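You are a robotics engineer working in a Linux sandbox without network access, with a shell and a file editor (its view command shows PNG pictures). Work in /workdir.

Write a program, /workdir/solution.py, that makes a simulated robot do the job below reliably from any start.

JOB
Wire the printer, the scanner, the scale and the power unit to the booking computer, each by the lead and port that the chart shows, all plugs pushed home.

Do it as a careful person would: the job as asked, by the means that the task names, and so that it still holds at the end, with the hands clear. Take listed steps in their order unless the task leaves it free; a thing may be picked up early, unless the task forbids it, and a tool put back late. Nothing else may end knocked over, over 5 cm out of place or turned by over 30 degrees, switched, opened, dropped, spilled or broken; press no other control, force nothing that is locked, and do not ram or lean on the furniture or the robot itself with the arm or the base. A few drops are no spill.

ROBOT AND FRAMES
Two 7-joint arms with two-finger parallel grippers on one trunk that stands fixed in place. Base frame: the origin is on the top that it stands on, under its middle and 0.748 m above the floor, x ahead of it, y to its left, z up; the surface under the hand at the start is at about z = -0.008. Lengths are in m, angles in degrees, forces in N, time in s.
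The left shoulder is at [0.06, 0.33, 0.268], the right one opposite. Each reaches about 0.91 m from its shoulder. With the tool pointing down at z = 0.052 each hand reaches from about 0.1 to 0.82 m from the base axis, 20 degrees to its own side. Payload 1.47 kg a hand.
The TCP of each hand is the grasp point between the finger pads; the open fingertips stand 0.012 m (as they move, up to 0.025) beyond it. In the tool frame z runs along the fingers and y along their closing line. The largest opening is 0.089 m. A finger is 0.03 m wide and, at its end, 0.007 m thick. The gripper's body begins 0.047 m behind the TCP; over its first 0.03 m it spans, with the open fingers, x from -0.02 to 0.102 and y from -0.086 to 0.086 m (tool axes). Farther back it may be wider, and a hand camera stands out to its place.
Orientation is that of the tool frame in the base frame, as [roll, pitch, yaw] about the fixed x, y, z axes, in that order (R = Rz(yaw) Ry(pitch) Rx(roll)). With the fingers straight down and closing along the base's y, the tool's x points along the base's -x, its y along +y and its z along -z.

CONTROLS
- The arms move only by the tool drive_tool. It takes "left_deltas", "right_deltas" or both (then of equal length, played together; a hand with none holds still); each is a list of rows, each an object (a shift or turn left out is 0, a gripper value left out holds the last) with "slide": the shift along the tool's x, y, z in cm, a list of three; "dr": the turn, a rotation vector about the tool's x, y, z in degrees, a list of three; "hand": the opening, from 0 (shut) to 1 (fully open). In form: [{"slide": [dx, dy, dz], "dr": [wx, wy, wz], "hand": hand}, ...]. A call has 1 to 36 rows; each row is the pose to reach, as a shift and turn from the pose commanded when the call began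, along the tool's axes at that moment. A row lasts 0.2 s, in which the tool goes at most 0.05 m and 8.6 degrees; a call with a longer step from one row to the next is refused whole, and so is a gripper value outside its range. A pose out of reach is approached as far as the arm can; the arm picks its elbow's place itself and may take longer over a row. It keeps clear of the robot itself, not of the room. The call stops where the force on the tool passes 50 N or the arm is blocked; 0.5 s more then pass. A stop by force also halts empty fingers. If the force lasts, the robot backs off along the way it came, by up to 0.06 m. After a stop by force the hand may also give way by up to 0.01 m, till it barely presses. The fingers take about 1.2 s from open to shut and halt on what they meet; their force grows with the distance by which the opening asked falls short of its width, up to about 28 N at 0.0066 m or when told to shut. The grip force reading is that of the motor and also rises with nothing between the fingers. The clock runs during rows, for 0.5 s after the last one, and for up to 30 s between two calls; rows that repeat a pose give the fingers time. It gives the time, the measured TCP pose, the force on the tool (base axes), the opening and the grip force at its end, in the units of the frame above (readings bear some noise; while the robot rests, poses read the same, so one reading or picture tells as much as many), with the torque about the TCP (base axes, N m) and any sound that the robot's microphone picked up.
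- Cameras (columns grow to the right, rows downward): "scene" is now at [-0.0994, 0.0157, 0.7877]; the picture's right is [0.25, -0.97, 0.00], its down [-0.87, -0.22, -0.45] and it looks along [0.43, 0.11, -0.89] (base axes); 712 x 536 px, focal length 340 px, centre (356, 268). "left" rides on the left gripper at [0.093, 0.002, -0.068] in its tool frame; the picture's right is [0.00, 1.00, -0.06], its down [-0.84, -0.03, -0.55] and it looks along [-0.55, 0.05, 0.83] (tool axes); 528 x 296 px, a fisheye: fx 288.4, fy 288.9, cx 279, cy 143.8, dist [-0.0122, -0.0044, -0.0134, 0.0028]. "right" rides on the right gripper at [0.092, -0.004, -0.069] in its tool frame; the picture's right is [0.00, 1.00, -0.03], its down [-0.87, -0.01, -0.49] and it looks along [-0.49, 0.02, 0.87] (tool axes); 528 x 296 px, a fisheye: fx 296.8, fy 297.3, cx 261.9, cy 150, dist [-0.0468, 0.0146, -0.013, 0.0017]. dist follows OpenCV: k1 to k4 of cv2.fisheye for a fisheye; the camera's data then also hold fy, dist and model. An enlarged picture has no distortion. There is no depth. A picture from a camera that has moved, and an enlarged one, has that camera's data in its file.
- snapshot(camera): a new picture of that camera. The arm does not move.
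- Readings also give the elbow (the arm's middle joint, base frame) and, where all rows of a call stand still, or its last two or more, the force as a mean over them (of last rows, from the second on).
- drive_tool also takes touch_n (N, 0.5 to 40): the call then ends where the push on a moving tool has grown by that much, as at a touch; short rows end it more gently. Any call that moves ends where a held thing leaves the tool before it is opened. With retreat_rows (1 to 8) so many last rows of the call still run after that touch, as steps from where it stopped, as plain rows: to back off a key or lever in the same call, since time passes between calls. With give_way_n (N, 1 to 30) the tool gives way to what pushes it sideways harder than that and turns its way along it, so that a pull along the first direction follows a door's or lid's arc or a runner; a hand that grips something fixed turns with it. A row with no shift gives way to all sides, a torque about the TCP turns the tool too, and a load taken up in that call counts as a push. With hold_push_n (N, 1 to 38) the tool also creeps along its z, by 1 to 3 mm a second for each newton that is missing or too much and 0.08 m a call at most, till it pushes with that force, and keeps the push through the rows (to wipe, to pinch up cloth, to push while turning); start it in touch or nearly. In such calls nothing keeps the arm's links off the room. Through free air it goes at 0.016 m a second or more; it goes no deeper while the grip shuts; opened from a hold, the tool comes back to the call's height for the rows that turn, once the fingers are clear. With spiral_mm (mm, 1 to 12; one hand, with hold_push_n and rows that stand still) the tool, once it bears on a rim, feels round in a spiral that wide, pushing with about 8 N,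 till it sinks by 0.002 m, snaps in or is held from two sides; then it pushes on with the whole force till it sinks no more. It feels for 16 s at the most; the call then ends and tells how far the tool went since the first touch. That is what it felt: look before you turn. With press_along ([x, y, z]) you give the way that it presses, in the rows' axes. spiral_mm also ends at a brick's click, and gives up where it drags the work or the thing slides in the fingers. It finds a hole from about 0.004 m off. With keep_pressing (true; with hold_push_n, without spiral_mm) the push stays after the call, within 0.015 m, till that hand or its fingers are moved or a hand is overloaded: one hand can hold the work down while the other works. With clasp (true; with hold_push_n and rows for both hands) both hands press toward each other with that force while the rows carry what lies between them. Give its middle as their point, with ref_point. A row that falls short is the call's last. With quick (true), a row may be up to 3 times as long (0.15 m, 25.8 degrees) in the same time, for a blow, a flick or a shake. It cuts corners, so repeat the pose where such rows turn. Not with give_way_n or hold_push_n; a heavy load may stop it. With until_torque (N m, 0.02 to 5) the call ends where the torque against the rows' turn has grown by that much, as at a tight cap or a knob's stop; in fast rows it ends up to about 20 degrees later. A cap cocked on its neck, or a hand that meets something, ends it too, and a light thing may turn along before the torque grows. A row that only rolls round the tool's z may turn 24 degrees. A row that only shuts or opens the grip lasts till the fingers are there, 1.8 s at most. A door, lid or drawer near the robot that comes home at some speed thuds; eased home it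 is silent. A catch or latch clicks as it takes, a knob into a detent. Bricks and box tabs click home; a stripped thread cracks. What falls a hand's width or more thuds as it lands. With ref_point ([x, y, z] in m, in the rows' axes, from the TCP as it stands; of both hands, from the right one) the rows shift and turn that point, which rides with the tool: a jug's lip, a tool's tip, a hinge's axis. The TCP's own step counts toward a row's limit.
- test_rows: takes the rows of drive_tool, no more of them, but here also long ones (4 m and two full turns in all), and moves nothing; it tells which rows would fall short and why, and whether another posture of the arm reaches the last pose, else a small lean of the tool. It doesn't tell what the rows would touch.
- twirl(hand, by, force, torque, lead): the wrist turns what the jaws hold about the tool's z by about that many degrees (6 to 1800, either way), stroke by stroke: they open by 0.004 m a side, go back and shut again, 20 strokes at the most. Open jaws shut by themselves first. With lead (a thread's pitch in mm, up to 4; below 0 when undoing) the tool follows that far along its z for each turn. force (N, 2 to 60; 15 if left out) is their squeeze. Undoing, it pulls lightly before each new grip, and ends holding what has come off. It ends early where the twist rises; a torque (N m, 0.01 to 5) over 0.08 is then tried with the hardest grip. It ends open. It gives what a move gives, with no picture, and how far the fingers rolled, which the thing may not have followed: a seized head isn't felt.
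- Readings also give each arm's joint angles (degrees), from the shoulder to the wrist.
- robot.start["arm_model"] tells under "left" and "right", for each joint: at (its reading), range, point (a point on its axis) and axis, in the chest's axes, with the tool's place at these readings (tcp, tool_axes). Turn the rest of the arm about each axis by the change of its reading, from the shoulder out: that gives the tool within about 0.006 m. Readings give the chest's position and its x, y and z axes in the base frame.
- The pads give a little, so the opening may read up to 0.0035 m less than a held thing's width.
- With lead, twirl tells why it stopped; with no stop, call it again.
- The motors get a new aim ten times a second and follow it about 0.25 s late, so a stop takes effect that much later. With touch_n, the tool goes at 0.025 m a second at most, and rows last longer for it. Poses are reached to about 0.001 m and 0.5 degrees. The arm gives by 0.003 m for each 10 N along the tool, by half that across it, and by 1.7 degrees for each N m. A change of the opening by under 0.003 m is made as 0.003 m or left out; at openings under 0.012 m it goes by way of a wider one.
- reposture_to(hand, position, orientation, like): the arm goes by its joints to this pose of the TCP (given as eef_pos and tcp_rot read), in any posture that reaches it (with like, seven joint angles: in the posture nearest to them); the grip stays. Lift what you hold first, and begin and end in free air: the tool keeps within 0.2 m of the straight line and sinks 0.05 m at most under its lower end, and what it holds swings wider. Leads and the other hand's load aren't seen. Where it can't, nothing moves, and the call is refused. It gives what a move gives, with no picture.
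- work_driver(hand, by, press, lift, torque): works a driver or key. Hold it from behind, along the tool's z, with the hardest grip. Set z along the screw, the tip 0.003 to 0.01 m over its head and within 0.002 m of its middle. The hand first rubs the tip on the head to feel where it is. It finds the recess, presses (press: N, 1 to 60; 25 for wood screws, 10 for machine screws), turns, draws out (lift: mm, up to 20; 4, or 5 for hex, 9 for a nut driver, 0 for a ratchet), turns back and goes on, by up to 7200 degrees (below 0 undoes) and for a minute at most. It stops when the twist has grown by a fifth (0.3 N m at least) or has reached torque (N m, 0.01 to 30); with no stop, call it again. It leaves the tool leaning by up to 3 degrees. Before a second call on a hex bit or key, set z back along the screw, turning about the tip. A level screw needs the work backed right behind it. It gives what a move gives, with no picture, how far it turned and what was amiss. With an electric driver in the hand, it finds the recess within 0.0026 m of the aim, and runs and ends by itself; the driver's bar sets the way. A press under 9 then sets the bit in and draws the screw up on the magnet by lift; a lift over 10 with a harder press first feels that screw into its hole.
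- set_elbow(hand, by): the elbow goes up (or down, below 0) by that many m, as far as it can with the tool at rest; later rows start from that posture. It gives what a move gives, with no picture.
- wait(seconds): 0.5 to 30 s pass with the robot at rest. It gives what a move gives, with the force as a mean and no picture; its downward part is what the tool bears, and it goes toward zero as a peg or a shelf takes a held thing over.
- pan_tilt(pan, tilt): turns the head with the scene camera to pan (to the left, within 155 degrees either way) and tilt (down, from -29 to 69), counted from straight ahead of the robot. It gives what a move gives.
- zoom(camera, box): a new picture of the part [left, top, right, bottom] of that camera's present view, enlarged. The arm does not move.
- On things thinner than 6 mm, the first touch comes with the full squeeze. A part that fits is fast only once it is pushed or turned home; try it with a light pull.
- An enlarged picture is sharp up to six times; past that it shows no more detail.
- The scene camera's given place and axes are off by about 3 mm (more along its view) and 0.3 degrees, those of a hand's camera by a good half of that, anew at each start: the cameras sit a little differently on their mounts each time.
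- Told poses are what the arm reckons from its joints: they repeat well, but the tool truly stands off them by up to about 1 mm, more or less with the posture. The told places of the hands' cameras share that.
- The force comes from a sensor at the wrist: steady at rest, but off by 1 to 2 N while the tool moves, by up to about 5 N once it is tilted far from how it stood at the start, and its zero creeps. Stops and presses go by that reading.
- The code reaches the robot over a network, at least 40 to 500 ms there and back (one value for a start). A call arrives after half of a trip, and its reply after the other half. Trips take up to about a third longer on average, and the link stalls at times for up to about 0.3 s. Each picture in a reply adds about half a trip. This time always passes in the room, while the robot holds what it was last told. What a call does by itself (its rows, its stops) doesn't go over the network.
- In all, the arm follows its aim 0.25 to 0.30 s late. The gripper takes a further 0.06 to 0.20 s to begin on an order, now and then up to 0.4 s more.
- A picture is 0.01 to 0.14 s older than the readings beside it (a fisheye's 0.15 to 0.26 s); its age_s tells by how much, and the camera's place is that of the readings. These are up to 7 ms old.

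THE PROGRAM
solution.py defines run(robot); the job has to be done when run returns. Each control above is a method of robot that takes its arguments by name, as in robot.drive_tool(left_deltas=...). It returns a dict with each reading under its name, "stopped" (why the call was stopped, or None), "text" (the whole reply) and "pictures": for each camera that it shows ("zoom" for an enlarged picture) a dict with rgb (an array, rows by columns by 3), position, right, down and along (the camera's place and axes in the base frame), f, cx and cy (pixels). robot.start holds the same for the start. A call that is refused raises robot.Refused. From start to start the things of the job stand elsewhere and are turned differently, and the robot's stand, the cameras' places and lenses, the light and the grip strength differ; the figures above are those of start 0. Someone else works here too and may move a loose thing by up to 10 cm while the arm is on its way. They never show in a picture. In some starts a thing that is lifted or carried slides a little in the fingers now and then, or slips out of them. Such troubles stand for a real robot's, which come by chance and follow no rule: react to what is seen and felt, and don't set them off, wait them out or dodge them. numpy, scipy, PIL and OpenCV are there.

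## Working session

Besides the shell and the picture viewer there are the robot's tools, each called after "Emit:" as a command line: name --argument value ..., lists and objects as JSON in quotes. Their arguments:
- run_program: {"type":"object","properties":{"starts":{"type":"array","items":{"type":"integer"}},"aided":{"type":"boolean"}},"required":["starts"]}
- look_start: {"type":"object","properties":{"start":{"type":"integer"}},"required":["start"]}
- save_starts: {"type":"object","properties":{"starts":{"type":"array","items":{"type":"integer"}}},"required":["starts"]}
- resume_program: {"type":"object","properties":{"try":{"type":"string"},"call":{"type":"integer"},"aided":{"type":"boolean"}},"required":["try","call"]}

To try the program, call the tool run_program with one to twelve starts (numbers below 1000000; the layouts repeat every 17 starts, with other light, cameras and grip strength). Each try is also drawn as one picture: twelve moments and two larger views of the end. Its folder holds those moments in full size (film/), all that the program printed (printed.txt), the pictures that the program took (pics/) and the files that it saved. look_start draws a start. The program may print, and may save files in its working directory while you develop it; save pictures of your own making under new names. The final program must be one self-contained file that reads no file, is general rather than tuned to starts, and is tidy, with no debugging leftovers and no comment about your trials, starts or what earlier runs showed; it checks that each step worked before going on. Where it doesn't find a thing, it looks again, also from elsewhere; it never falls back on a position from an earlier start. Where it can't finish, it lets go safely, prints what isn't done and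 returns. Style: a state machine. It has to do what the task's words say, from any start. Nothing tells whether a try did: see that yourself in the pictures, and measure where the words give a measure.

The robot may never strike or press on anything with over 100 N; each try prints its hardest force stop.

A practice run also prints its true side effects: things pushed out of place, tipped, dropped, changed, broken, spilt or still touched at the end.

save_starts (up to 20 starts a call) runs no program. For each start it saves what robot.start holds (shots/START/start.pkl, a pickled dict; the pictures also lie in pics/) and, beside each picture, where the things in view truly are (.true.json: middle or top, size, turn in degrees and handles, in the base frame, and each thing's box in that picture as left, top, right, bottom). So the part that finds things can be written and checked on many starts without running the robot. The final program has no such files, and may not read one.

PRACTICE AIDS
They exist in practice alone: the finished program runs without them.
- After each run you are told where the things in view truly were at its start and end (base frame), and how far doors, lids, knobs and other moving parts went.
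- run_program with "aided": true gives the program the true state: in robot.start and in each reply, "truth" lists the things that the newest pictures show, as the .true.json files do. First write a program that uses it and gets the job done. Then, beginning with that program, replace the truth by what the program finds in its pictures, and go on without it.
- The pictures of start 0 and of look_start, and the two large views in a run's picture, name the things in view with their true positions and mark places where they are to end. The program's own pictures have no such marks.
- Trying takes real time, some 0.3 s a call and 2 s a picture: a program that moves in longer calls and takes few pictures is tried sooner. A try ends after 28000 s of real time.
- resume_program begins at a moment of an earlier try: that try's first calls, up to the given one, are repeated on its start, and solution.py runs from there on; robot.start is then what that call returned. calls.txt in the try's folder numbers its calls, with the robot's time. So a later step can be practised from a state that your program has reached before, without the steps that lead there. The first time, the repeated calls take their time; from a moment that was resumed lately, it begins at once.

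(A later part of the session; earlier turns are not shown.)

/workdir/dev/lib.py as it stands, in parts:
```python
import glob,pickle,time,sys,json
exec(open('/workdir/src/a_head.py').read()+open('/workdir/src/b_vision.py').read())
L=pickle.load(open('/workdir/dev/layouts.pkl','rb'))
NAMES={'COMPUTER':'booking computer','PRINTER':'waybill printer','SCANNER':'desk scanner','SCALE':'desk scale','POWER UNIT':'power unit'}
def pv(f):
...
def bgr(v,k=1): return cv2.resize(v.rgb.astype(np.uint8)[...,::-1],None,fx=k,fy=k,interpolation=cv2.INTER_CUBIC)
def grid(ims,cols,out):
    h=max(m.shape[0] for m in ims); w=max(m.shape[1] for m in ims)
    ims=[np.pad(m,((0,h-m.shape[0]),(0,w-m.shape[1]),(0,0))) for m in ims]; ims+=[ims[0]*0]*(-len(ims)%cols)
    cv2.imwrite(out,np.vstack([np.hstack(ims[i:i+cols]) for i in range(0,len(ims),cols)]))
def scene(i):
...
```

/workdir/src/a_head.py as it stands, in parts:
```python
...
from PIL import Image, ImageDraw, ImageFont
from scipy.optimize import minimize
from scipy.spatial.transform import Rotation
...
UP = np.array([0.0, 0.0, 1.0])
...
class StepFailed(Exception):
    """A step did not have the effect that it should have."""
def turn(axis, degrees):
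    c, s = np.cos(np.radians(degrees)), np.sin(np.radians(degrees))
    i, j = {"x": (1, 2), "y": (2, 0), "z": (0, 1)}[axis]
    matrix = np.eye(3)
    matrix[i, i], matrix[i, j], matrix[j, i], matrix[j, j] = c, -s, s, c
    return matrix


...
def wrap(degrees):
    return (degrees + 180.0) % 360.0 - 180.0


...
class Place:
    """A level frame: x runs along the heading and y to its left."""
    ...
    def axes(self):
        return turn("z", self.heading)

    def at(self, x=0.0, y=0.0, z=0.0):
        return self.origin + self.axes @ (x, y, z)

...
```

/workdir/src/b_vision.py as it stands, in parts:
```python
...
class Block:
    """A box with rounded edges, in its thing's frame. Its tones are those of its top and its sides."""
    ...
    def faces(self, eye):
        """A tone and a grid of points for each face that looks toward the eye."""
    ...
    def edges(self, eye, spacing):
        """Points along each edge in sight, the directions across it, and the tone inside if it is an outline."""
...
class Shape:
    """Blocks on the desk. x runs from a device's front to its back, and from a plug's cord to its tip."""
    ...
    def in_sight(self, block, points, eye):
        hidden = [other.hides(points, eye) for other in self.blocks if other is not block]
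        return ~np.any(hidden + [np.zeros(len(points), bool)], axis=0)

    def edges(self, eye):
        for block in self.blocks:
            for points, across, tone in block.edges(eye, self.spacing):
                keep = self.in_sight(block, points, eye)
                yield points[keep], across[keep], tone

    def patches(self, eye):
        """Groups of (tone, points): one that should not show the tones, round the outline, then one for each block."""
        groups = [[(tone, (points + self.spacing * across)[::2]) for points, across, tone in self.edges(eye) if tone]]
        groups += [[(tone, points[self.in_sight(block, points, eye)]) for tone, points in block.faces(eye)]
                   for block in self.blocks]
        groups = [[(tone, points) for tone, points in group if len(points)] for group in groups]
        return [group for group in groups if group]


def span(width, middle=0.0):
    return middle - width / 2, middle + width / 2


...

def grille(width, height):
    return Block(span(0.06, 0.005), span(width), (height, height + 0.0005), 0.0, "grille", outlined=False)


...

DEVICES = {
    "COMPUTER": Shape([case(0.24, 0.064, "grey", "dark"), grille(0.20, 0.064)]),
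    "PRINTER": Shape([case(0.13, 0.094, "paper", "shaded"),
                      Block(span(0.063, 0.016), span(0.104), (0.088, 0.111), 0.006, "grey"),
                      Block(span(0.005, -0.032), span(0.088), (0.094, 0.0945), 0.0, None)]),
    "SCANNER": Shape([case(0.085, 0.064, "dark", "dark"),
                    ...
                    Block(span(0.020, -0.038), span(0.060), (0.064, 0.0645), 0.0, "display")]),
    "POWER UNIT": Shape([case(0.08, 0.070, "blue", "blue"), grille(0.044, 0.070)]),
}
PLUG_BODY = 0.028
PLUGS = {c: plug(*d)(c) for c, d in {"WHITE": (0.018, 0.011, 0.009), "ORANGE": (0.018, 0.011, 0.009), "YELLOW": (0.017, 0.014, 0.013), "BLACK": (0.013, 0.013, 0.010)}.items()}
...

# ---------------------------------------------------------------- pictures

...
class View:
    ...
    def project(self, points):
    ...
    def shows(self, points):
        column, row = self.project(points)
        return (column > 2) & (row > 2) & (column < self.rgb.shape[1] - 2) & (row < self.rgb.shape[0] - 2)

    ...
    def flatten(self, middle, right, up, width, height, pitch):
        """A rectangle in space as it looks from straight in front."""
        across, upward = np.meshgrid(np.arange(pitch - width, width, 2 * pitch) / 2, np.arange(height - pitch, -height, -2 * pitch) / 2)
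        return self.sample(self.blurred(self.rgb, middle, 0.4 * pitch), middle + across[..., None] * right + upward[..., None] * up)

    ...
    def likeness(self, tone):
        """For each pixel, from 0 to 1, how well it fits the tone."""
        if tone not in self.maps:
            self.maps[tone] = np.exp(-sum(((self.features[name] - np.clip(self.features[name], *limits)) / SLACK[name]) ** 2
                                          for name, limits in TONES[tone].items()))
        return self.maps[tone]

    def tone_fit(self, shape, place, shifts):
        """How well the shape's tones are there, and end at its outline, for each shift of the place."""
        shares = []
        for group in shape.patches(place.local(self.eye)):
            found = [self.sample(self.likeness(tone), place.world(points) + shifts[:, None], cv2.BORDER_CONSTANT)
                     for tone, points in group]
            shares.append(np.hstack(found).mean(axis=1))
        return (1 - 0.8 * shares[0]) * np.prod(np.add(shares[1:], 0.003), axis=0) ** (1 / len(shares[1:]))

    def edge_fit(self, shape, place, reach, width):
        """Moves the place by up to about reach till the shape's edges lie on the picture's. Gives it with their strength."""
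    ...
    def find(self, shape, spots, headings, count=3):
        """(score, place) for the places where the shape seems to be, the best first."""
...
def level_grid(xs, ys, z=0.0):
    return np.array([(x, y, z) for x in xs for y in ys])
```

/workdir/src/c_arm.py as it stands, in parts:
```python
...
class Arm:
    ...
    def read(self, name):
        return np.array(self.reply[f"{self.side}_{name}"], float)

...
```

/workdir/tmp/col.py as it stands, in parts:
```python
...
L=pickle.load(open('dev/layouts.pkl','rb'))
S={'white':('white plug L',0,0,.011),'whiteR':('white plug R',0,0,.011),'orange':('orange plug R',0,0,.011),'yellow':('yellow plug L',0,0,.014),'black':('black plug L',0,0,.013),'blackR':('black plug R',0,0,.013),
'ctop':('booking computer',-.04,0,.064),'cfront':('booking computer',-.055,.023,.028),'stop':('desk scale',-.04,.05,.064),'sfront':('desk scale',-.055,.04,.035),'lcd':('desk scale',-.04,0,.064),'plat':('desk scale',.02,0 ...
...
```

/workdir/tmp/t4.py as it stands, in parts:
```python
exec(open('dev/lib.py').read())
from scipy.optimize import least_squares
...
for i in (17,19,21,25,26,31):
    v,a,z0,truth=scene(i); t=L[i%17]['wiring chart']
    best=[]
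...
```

View /workdir/tmp/m0.png

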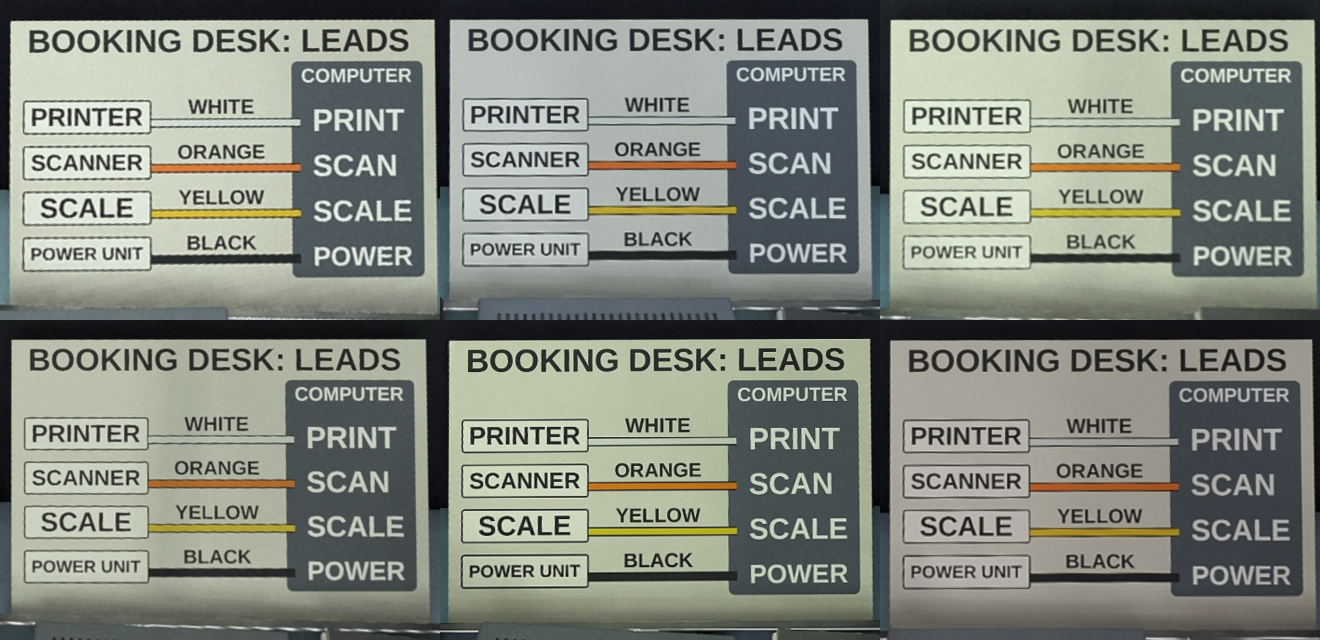

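```bash
cd /workdir && python - <<'E'
s=open('src/b_vision.py').read()
s=s.replace("for other in self.blocks if other is not block]","for other in self.blocks if other.radius and other is not block]")
s=s.replace('''    def edges(self, eye):
        for block in self.blocks:
''','''    def edges(self, eye, blocks=None):
        for block in blocks or self.blocks:
''')
a=s.index('        groups = [[(tone, (points + self.spacing'); b=s.index("def span(")
s=s[:a]+'''        toned = [block for block in self.blocks if block.top or block.side]
        groups = [[(tone, (points + self.spacing * across)[::2]) for points, across, tone in self.edges(eye, toned) if tone]]
        groups += [[(tone, points[self.in_sight(block, points, eye)]) for tone, points in block.faces(eye)] for block in toned]
        return [[(tone, points) for tone, points in group if len(points)] for group in groups]


'''+s[b:]
s=s.replace("shares.append(np.hstack(found).mean(axis=1))","shares.append(np.hstack(found).mean(axis=1) if found else np.full(len(shifts), 0.1))")
a=s.index("def grille("); b=s.index("DEVICES = {")
s=s[:a]+'''def grille(slots, height):
    length, level = span(0.06, 0.005), (height, height + 0.0005)
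    return [Block(length, span(0.008 * slots - 0.004, -0.002), level, 0.0, "grille", outlined=False)] + [
        Block(length, span(0.003, 0.008 * (k - (slots - 1) / 2) + 0.002), level, 0.0, None) for k in range(slots)]


'''+s[b:]
s=s.replace("grille(0.20, 0.064)","*grille(26, 0.064)").replace("grille(0.044, 0.070)","*grille(6, 0.070)").replace("0.004, -0.002)","0.004, 0.002)")
a=s.index("PLUG_BODY = 0.028"); b=s.index("# ---------------------------------------------------------------- pictures")
s=s[:a]+'''PORT_NAMES = ("PRINT", "SPARE", "SCAN", "SCALE", "POWER")
PORT_PITCH = 0.046
BODY = 0.028


@dataclass
class Lead:
    """The sizes of a lead's plugs and of the ports that take them."""
    colour: str
    width: float
    height: float
    tip: float
    port: tuple
    round_port: bool = False

    def shape(self, tone=None):
        tone = tone or self.colour
        return Shape([Block(span(BODY), span(self.width), (0.0, self.height), 0.002, tone, tone),
                      Block((-0.034, -BODY / 2), span(0.005), span(0.005, self.height / 2), 0.002, tone)], 0.004)


LEADS = {lead.colour: lead for lead in (
    Lead("WHITE", 0.018, 0.011, 0.009, (0.0144, 0.0067)), Lead("ORANGE", 0.018, 0.011, 0.009, (0.0144, 0.0067)),
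    Lead("YELLOW", 0.017, 0.014, 0.013, (0.014, 0.0104)), Lead("BLACK", 0.013, 0.013, 0.010, (0.0077, 0.0077), True))}

CHART_LEAN = 30.0
CHART = Shape([Block((0.0, 0.003), span(0.42), (0.05, 0.306), 0.0, None, None, CHART_LEAN),
               Block((-0.0005, 0.0), (-0.06, 0.21), (0.05, 0.306), 0.0, None, "paper", CHART_LEAN, False),
               Block((-0.0005, 0.0), (-0.202, -0.072), (0.045, 0.263), 0.0, None, "dark", CHART_LEAN)], 0.01)
CHART_ROWS = 0.206 - 0.0463 * np.arange(4)


'''+s[b:]
s+='''
def word_fit(patch, words):
    """For each word, how much it looks like the one that is written in the patch."""
    grey = patch.mean(axis=2)
    grey = grey - cv2.medianBlur(np.uint8(grey), 2 * grey.shape[0] + 1)
    ink = np.maximum(grey * np.sign(np.mean(grey ** 3)), 0)
    _, _, boxes, _ = cv2.connectedComponentsWithStats(np.uint8(ink > 0.4 * np.percentile(ink, 97)))
    letters = np.array([(x, y, x + w, y + h) for x, y, w, h, _ in boxes[1:]
                        if 0 < y < len(ink) / 2 < y + h < len(ink) and h > len(ink) / 4])
    if not len(letters):
        return np.zeros(len(words))
    top, bottom = np.median(letters[:, 1::2], axis=0).astype(int)
    written = ink[top:bottom, letters[:, 0].min():letters[:, 2].max()]

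    def standard(image):
        image = cv2.GaussianBlur(cv2.resize(np.float32(image), (96, 16), interpolation=cv2.INTER_AREA), (0, 0), 1.5)
        return (image - image.mean()) / (image.std() + 1e-6)

    def printed(word):
        sheet = Image.new("L", (600, 100))
        ImageDraw.Draw(sheet).text((10, 10), word, 255, ImageFont.load_default(60), stroke_width=1)
        return np.array(sheet.crop(sheet.getbbox()))

    return np.array([np.mean(standard(written) * standard(printed(word))) for word in words])


def read_words(patches, words):
    """Which of the words stands in each patch, if each is used once at most."""
    fits = np.array([word_fit(patch, words) for patch in patches])
    rows, columns = linear_sum_assignment(fits, maximize=True)
    TRACE("words", fits[rows, columns].round(2), np.sort(fits, axis=1)[:, -2].round(2))
    if fits[rows, columns].mean() < 0.4 or np.sort(fits[rows, columns])[1] < 0.3:
        raise StepFailed("the writing could not be read")
    return [words[column] for column in columns]


def read_chart(view, place):
    """(device, colour of the lead, port of the computer) for each row of the chart."""
    right, up = -place.axes[:, 1], (place.axes @ turn("y", CHART_LEAN))[:, 2]

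    def column(words, middle, rise, width, height):
        return read_words([view.flatten(place.origin + middle * right + (row + rise) * up, right, up, width, height, 0.0007)
                           for row in CHART_ROWS], words)

    return list(zip(column(list(DEVICES)[1:], -0.133, 0.001, 0.119, 0.027), column(list(LEADS), 0.001, 0.012, 0.12, 0.026),
                    column(PORT_NAMES, 0.142, -0.002, 0.112, 0.036)))

'''
open('src/b_vision.py','w').write(s)
s=open('src/a_head.py').read().replace("import minimize","import linear_sum_assignment, minimize"); open('src/a_head.py','w').write(s)
E
echo "def TRACE(*a): print(*a,end=' ')" >> dev/lib.py
cat > tmp/t2.py <<'E'
exec(open('dev/lib.py').read())
W=[]
def TRACE(*a): W.append(f'{a[1].min():.2f}/{(a[1]-a[2]).min():.2f}')
for i in range(17,34):
    t0=time.time(); v,a,z0,truth=scene(i); W.clear()
    spots=level_grid(np.arange(.26,.68,.01),a[1]+np.arange(-.75,.7,.01),z0); s=''
    for n,sh in list(DEVICES.items())+[('CHART',CHART)]:
        if n in('PRINTER','SCALE'): continue
        f=v.find(sh,spots,np.arange(-84,85,12) if n!='CHART' else np.arange(-18,19,6))
        if not f: s+=f' {n[:5]} none'; continue
        sc,p=f[0]; t=L[i%17].get(NAMES.get(n,'wiring chart'))
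        o=[x for x,q in f if np.linalg.norm(q.origin-p.origin)>.02]
        s+=f'|{n[:4]} {sc:.2f}/{max(o+[0]):.2f}'+(' %d,%d,%.0f'%((p.origin[0]-t[0])*1e3,(p.origin[1]-t[1])*1e3,p.heading-t[2]) if t else '')
    try: r=''.join(w[0][:4:3]+w[1][0]+w[2][:4:3] for w in read_chart(v,p))
    except StepFailed: r='FAIL'
    print(i,(s+' '+r+' '+' '.join(W)).replace('0.','.'),round(time.time()-t0))
E
cat > tmp/t5.py <<'E'
exec(open('dev/lib.py').read())
for i in range(17,34):
    v,a,z0,truth=scene(i); v.features; t0=time.time(); s=''
    spots=level_grid(np.arange(.0,.5,.003),a[1]+np.arange(-.75,.7,.003),z0)
    for c,lead in LEADS.items():
        m=cv2.erode(v.likeness(c),np.ones((5,5),np.uint8)); u,w=v.project(spots+UP*lead.height); ok=v.shows(spots+UP*lead.height)
        sp=spots[ok][m[w[ok].astype(int),u[ok].astype(int)]>.3]
        f=v.find(lead.shape(),sp,np.arange(-180,180,15),6); T=[t for t in truth if t['name']==c.lower()+' plug']; s+=f'|{c[0]}'
        for sc,p in f[:3]:
            t=min(T,key=lambda t:np.linalg.norm(p.origin[:2]-t['centre'][:2])); e=np.linalg.norm(p.origin[:2]-t['centre'][:2])
            s+=f' {sc:.2f}'+(f'({e*1e3:.0f},{wrap(p.heading-t["yaw"]-90):.0f})' if e<.03 else 'x')
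    print(i,s.replace('0.','.'),round(time.time()-t0))
E
python tmp/t2.py > tmp/o1.txt & python tmp/t5.py; wait; cat tmp/o1.txt
```

```text
17 |W .51(7,-0) .26x .26x|O .60(7,-1) .49(3,-1) .49(3,-1)|Y .60(2,-1) .60(2,-1) .55(5,-1)|B .63(4,-2) .57(2,0) .27x 4
18 |W .61(5,-0) .49(6,1) .29x|O .54(4,-0) .46(6,1) .18x|Y .58(2,-1) .53(5,-2) .16x|B .63(5,-1) .61(5,1) .29x 4
19 |W .63(7,-1) .39(7,-1) .36x|O .56(8,-1) .55(8,-0) .15x|Y .63(7,-1) .63(7,-1) .56(9,-0)|B .54(9,-1) .52(7,1) .52(7,1) 4
20 |W .48(12,-1) .44(10,-1) .42x|O .58(9,-0) .34(9,-0) .18(17,165)|Y .60(10,0) .60(10,0) .60(10,0)|B .56(9,2) .56(11,1) .56(11,1) 4
21 |W .55(5,-1) .50(7,-0) .38x|O .55(7,-1) .54(7,0) .29(21,159)|Y .59(7,-2) .59(7,-2) .56(7,-1)|B .57(7,-1) .54(6,2) .54(6,1) 4
22 |W .37(5,-1) .28x .22x|O .53(4,-0) .51(5,0) .26x|Y .57(6,-1) .57(6,-1) .55(6,-1)|B .63(6,1) .54(4,-1) .42x 4
23 |W .41(3,-1) .37(3,-3) .35x|O .57(4,-2) .57(4,-2) .52(1,-0)|Y .58(1,-0) .53(2,-1) .53(2,-0)|B .61(2,-2) .59(3,0) .30x 4
24 |W .39(3,0) .21x .20x|O .51(5,-3) .45(3,0) .17x|Y .63(2,-1) .53(5,-1) .27(1,-176)|B .58(4,1) .58(3,1) .58(4,-0) 4
25 |W .46(7,-0) .39(8,1) .39x|O .52(5,1) .50(8,-0) .18x|Y .60(2,1) .60(2,1) .54(7,-0)|B .58(8,-3) .57(4,2) .41(18,-3) 4
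26 |W .61(2,-1) .57(3,-1) .42x|O .64(3,-1) .64(3,-1) .61(2,-0)|Y .69(2,-1) .67(5,-0) .67(5,-0)|B .64(3,-2) .63(3,-1) .63(3,-1) 4
27 |W .42(3,-0) .40x .28x|O .64(4,-0) .64(4,-1) .54(2,0)|Y .64(4,-1) .64(4,-1) .57(1,-0)|B .54(2,-1) .54(3,0) .54(3,0) 4
28 |W .63(11,-1) .55(11,-0) .33x|O .63(12,-1) .56(11,-0) .24(8,161)|Y .63(12,-1) .63(12,-1) .61(12,-1)|B .63(12,-3) .60(10,1) .60(11,1) 4
29 |W .50(6,-1) .32x .21x|O .57(6,-0) .57(6,-1) .53(5,-0)|Y .55(5,-2) .55(5,-2) .54(6,-1)|B .57(5,-0) .57(5,-1) .55(5,-0) 4
30 |W .31x .31x .31x|O .56(10,-2) .56(10,-2) .54(9,-1)|Y .70(12,-0) .70(12,0) .70(12,-0)|B .62(10,2) .60(9,-0) .43x 4
31 |W .62(4,-0) .39x .33x|O .58(3,-1) .58(3,-1) .41(7,-2)|Y .65(3,0) .65(3,-0) .60(5,-0)|B .55(3,-1) .54(5,0) .39x 4
32 |W .64(2,-0) .46x .30x|O .57(4,-1) .54(5,-1) .54(5,-1)|Y .58(3,0) .58(3,0) .48(6,-0)|B .61(5,0) .61(3,-1) .57(6,1) 4
33 |W .48(6,-2) .46(5,-1) .34x|O .62(6,-1) .62(6,-1) .54(5,-2)|Y .68(1,-1) .68(1,-1) .59(6,-1)|B .61(3,-0) .57(4,-1) .25x 4
17 |COMP .36/.32 6,-27,0|SCAN .38/.13 3,1,-1|POWE .55/.20|CHAR .59/.00 -75,-3,-1 FAIL .00/.00 5
18 |COMP .32/.29 -4,11,0|SCAN .35/.15 -6,-3,0|POWE .51/.14|CHAR .54/.00 FAIL .00/.00 5
19 |COMP .37/.26 -9,1,-0|SCAN .35/.00 -10,0,-0|POWE .53/.20 -7,-1,0|CHAR .43/.29 -92,-3,0 FAIL .00/.00 5
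20 |COMP .38/.32|SCAN .37/.00 -15,0,1|POWE .51/.13|CHAR .56/.20 -95,3,0 FAIL .00/.00 5
21 |COMP .41/.13 5,-5,0|SCAN .30/.07 3,1,-1|POWE .50/.22|CHAR .53/.00 -72,4,-0 FAIL .00/.00 5
22 |COMP .41/.30 0,-2,0|SCAN .36/.09 -1,-4,0|POWE .25/.11 0,-4,0|CHAR .61/.00 FAIL .00/.00 5
23 |COMP .31/.13 0,16,-0|SCAN .36/.00 0,0,1|POWE .44/.10|CHAR .56/.00 -77,-5,-1 FAIL .00/.00 5
24 |COMP .35/.29|SCAN .31/.14 0,-3,-1|POWE .34/.20 0,-2,-1|CHAR .50/.32 FAIL .00/.00 5
25 |COMP .28/.23 0,-26,-0|SCAN .41/.00 -3,-8,-0|POWE .50/.16 -1,0,0|CHAR .44/.00 -90,-6,0 FAIL .00/.00 5
26 |COMP .38/.37 1,15,0|SCAN .37/.00 -2,2,0|POWE .52/.00|CHAR .16/.14 -233,8,-4 FAIL .00/.00 5
27 |COMP .43/.35 0,3,-0|SCAN .43/.12 -2,4,0|POWE .50/.17|CHAR .55/.24 FAIL .00/.00 5
28 |COMP .37/.32 11,5,0|SCAN .39/.00 10,1,-1|POWE .35/.00|CHAR .55/.00 -67,2,0 FAIL .00/.00 5
29 |COMP .34/.32 3,1,0|SCAN .30/.13 1,-4,0|POWE .42/.23|CHAR .54/.00 -78,-8,-0 FAIL .00/.00 5
30 |COMP .40/.24 -8,1,-0|SCAN .30/.00 -8,4,-0|POWE .44/.00|CHAR .53/.00 FAIL .00/.00 5
31 |COMP .40/.33 -4,-5,0|SCAN .36/.07 -7,1,0|POWE .55/.22 -2,1,0|CHAR .53/.00 -86,0,1 FAIL .00/.00 5
32 |COMP .39/.37 1,19,-0|SCAN .32/.00 0,3,0|POWE .53/.24|CHAR .44/.26 -80,4,0 FAIL .00/.00 5
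33 |COMP .33/.31 0,13,0|SCAN .30/.07 0,-5,-2|POWE .47/.15 -1,0,-0|CHAR .30/.30 FAIL .00/.00 5
```

```bash
cd /workdir && cat > tmp/t3.py <<'E'
exec(open('dev/lib.py').read())
ims=[]
for i in (17,26,30):
    v,a,z0,truth=scene(i); u,w=v.project(np.array([.42,a[1]-.05,.04])); u=int(u);w=int(w); sl=np.s_[w-260:w+260,u-500:u+500]
    F=v.features
    for t in truth:
        if t['name']=='white plug':
            x,y=v.project(np.array(t['centre'])+UP*.005); print(i,{k:round(float(np.median(F[k][int(y)-2:int(y)+3,int(x)-3:int(x)+4])),2) for k in F})
    t=L[i%17].get('wiring chart',(.645,-.01,4)); x,y=v.project(np.array([t[0]+.04,t[1]+.1,.21+z0])); print('  paper',{k:round(float(np.median(F[k][int(y)-2:int(y)+3,int(x)-3:int(x)+4])),2) for k in F})
    ims+=[cv2.resize(m[sl],None,fx=.6,fy=.6,interpolation=cv2.INTER_AREA) for m in(bgr(v),(255*np.dstack([v.likeness(t) for t in('grille','WHITE','paper')])).astype(np.uint8))]
    t=L[i%17]['booking computer']; p=Place(np.array([t[0],t[1],z0]),t[2]); p,_=v.edge_fit(Shape(DEVICES['COMPUTER'].blocks[:1]),p,.008,.002)
    im=v.flatten(p.at(0,0,.064),-p.axes[:,1],p.axes[:,0],.26,.13,.0005).astype(np.uint8)[...,::-1].copy()
    for k in range(26): cv2.circle(im,(int((.13-(0.008*(k-12.5)+.002))/.0005),60),2,(0,255,255),-1)
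    ims.append(im)
grid(ims,3,'tmp/m0.png')
E
python tmp/t3.py
```

```text
17 {'light': 0.33, 'red': -0.02, 'blue': -0.04, 'above': 0.01, 'below': 0.01, 'stripes': 0.0}
17 {'light': 0.38, 'red': -0.02, 'blue': -0.05, 'above': 0.8, 'below': 0.02, 'stripes': 0.01}
  paper {'light': 0.25, 'red': 0.0, 'blue': -0.08, 'above': 0.02, 'below': 0.02, 'stripes': 0.0}
26 {'light': 0.59, 'red': -0.01, 'blue': -0.07, 'above': 0.74, 'below': 0.05, 'stripes': 0.01}
26 {'light': 0.55, 'red': -0.01, 'blue': -0.06, 'above': 0.77, 'below': 0.04, 'stripes': 0.01}
  paper {'light': 0.57, 'red': -0.01, 'blue': -0.1, 'above': 0.01, 'below': 0.03, 'stripes': 0.0}
30 {'light': 0.47, 'red': -0.01, 'blue': -0.06, 'above': 0.61, 'below': 0.04, 'stripes': 0.02}
30 {'light': 0.01, 'red': -0.13, 'blue': 0.08, 'above': 0.08, 'below': 0.07, 'stripes': 0.01}
  paper {'light': 0.26, 'red': -0.0, 'blue': -0.1, 'above': 0.02, 'below': 0.02, 'stripes': 0.0}
```

View /workdir/tmp/m0.png

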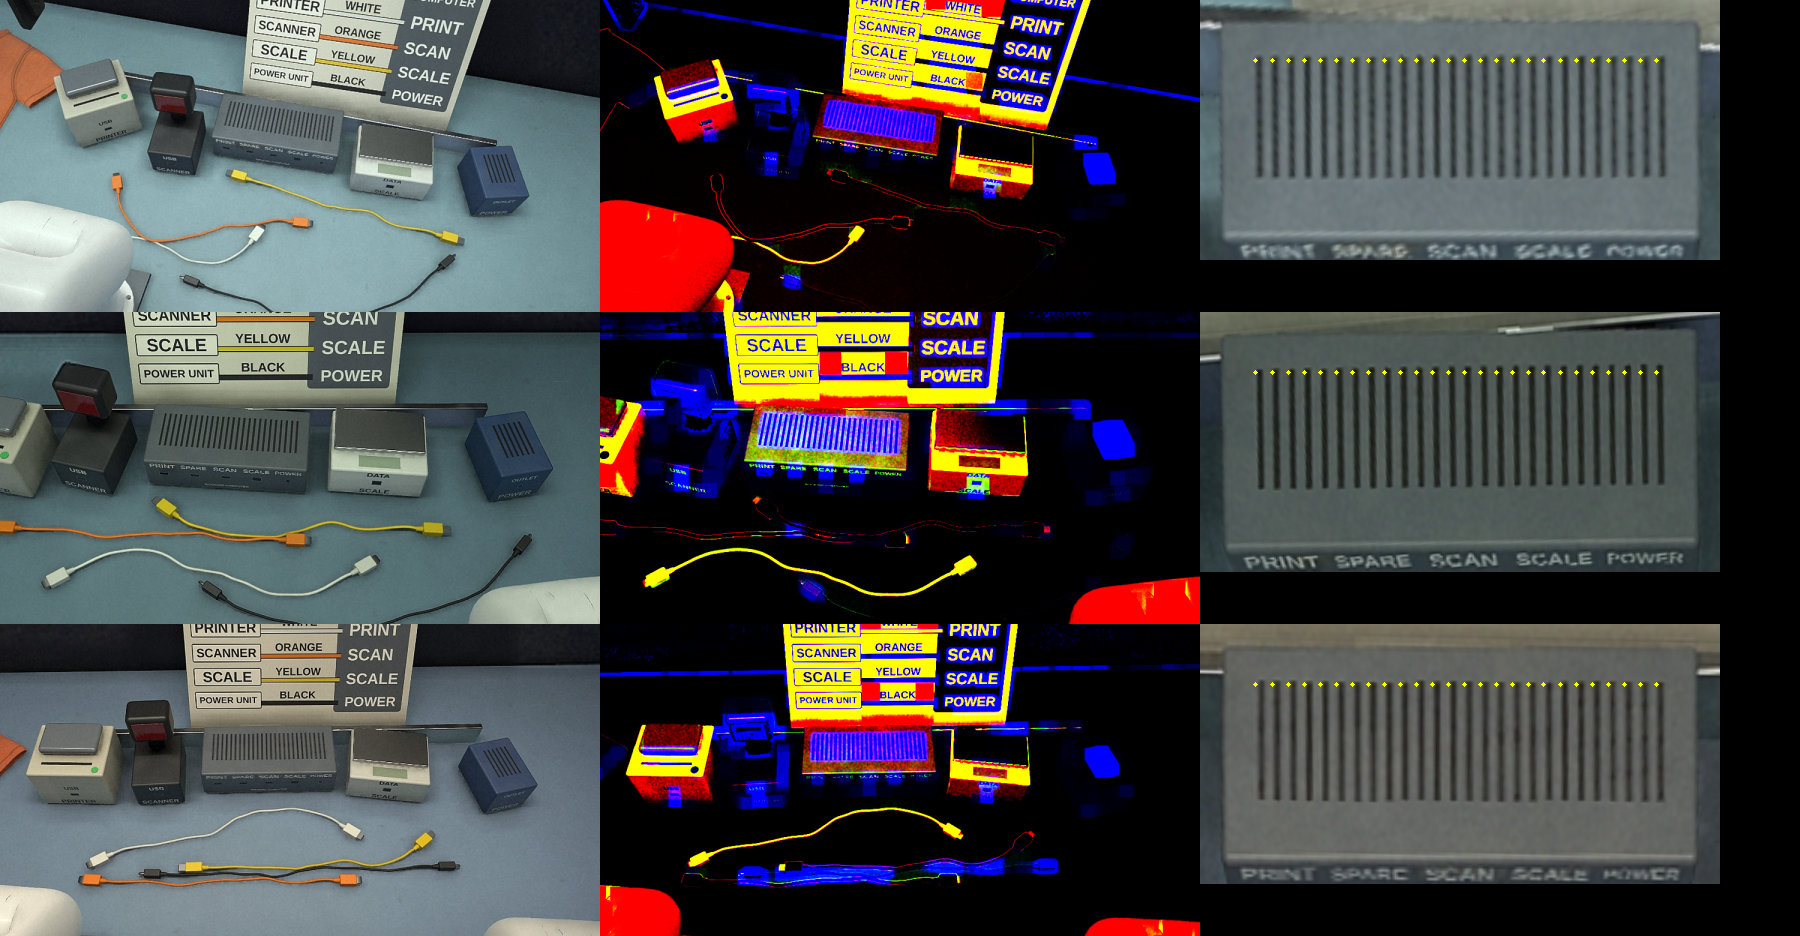

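```bash
cd /workdir; ls; ls src dev tmp runs | head -120; wc -l src/*.py dev/*.py
```

```text
dev
pics
runs
shots
solution.py
src
start0
tmp
dev:
base.py
layouts.pkl
layouts.py
lib.py
mont.py
pm.py

runs:
002_start6
003_start0
005_start1
005_start10
005_start12
005_start16
005_start2
005_start3
005_start4
005_start5
005_start6
005_start7
005_start8
005_start9
006_start0
007_start0
008_start0
009_start0
010_start0
011_start4
012_start17
012_start18
012_start19
012_start20
012_start21
012_start22
012_start23
012_start24
012_start25
013_start26
013_start27
013_start28
013_start29
013_start30
013_start31
013_start32
013_start33
014_start22

src:
a_head.py
b_vision.py
c_arm.py
dbg.py
t_common.py

tmp:
a.png
aim.py
col.py
ik1.py
m0.png
m1.png
m2.png
o1.txt
r1.py
r2.py
r3.py
r4.py
r5.py
t1.py
t2.py
t3.py
t4.py
t5.py
truth.py
truth2.py
wrap.py
   81 src/a_head.py
  365 src/b_vision.py
  195 src/c_arm.py
    9 src/dbg.py
   19 src/t_common.py
  137 dev/base.py
   15 dev/layouts.py
   27 dev/lib.py
   14 dev/mont.py
    9 dev/pm.py
  871 total
```

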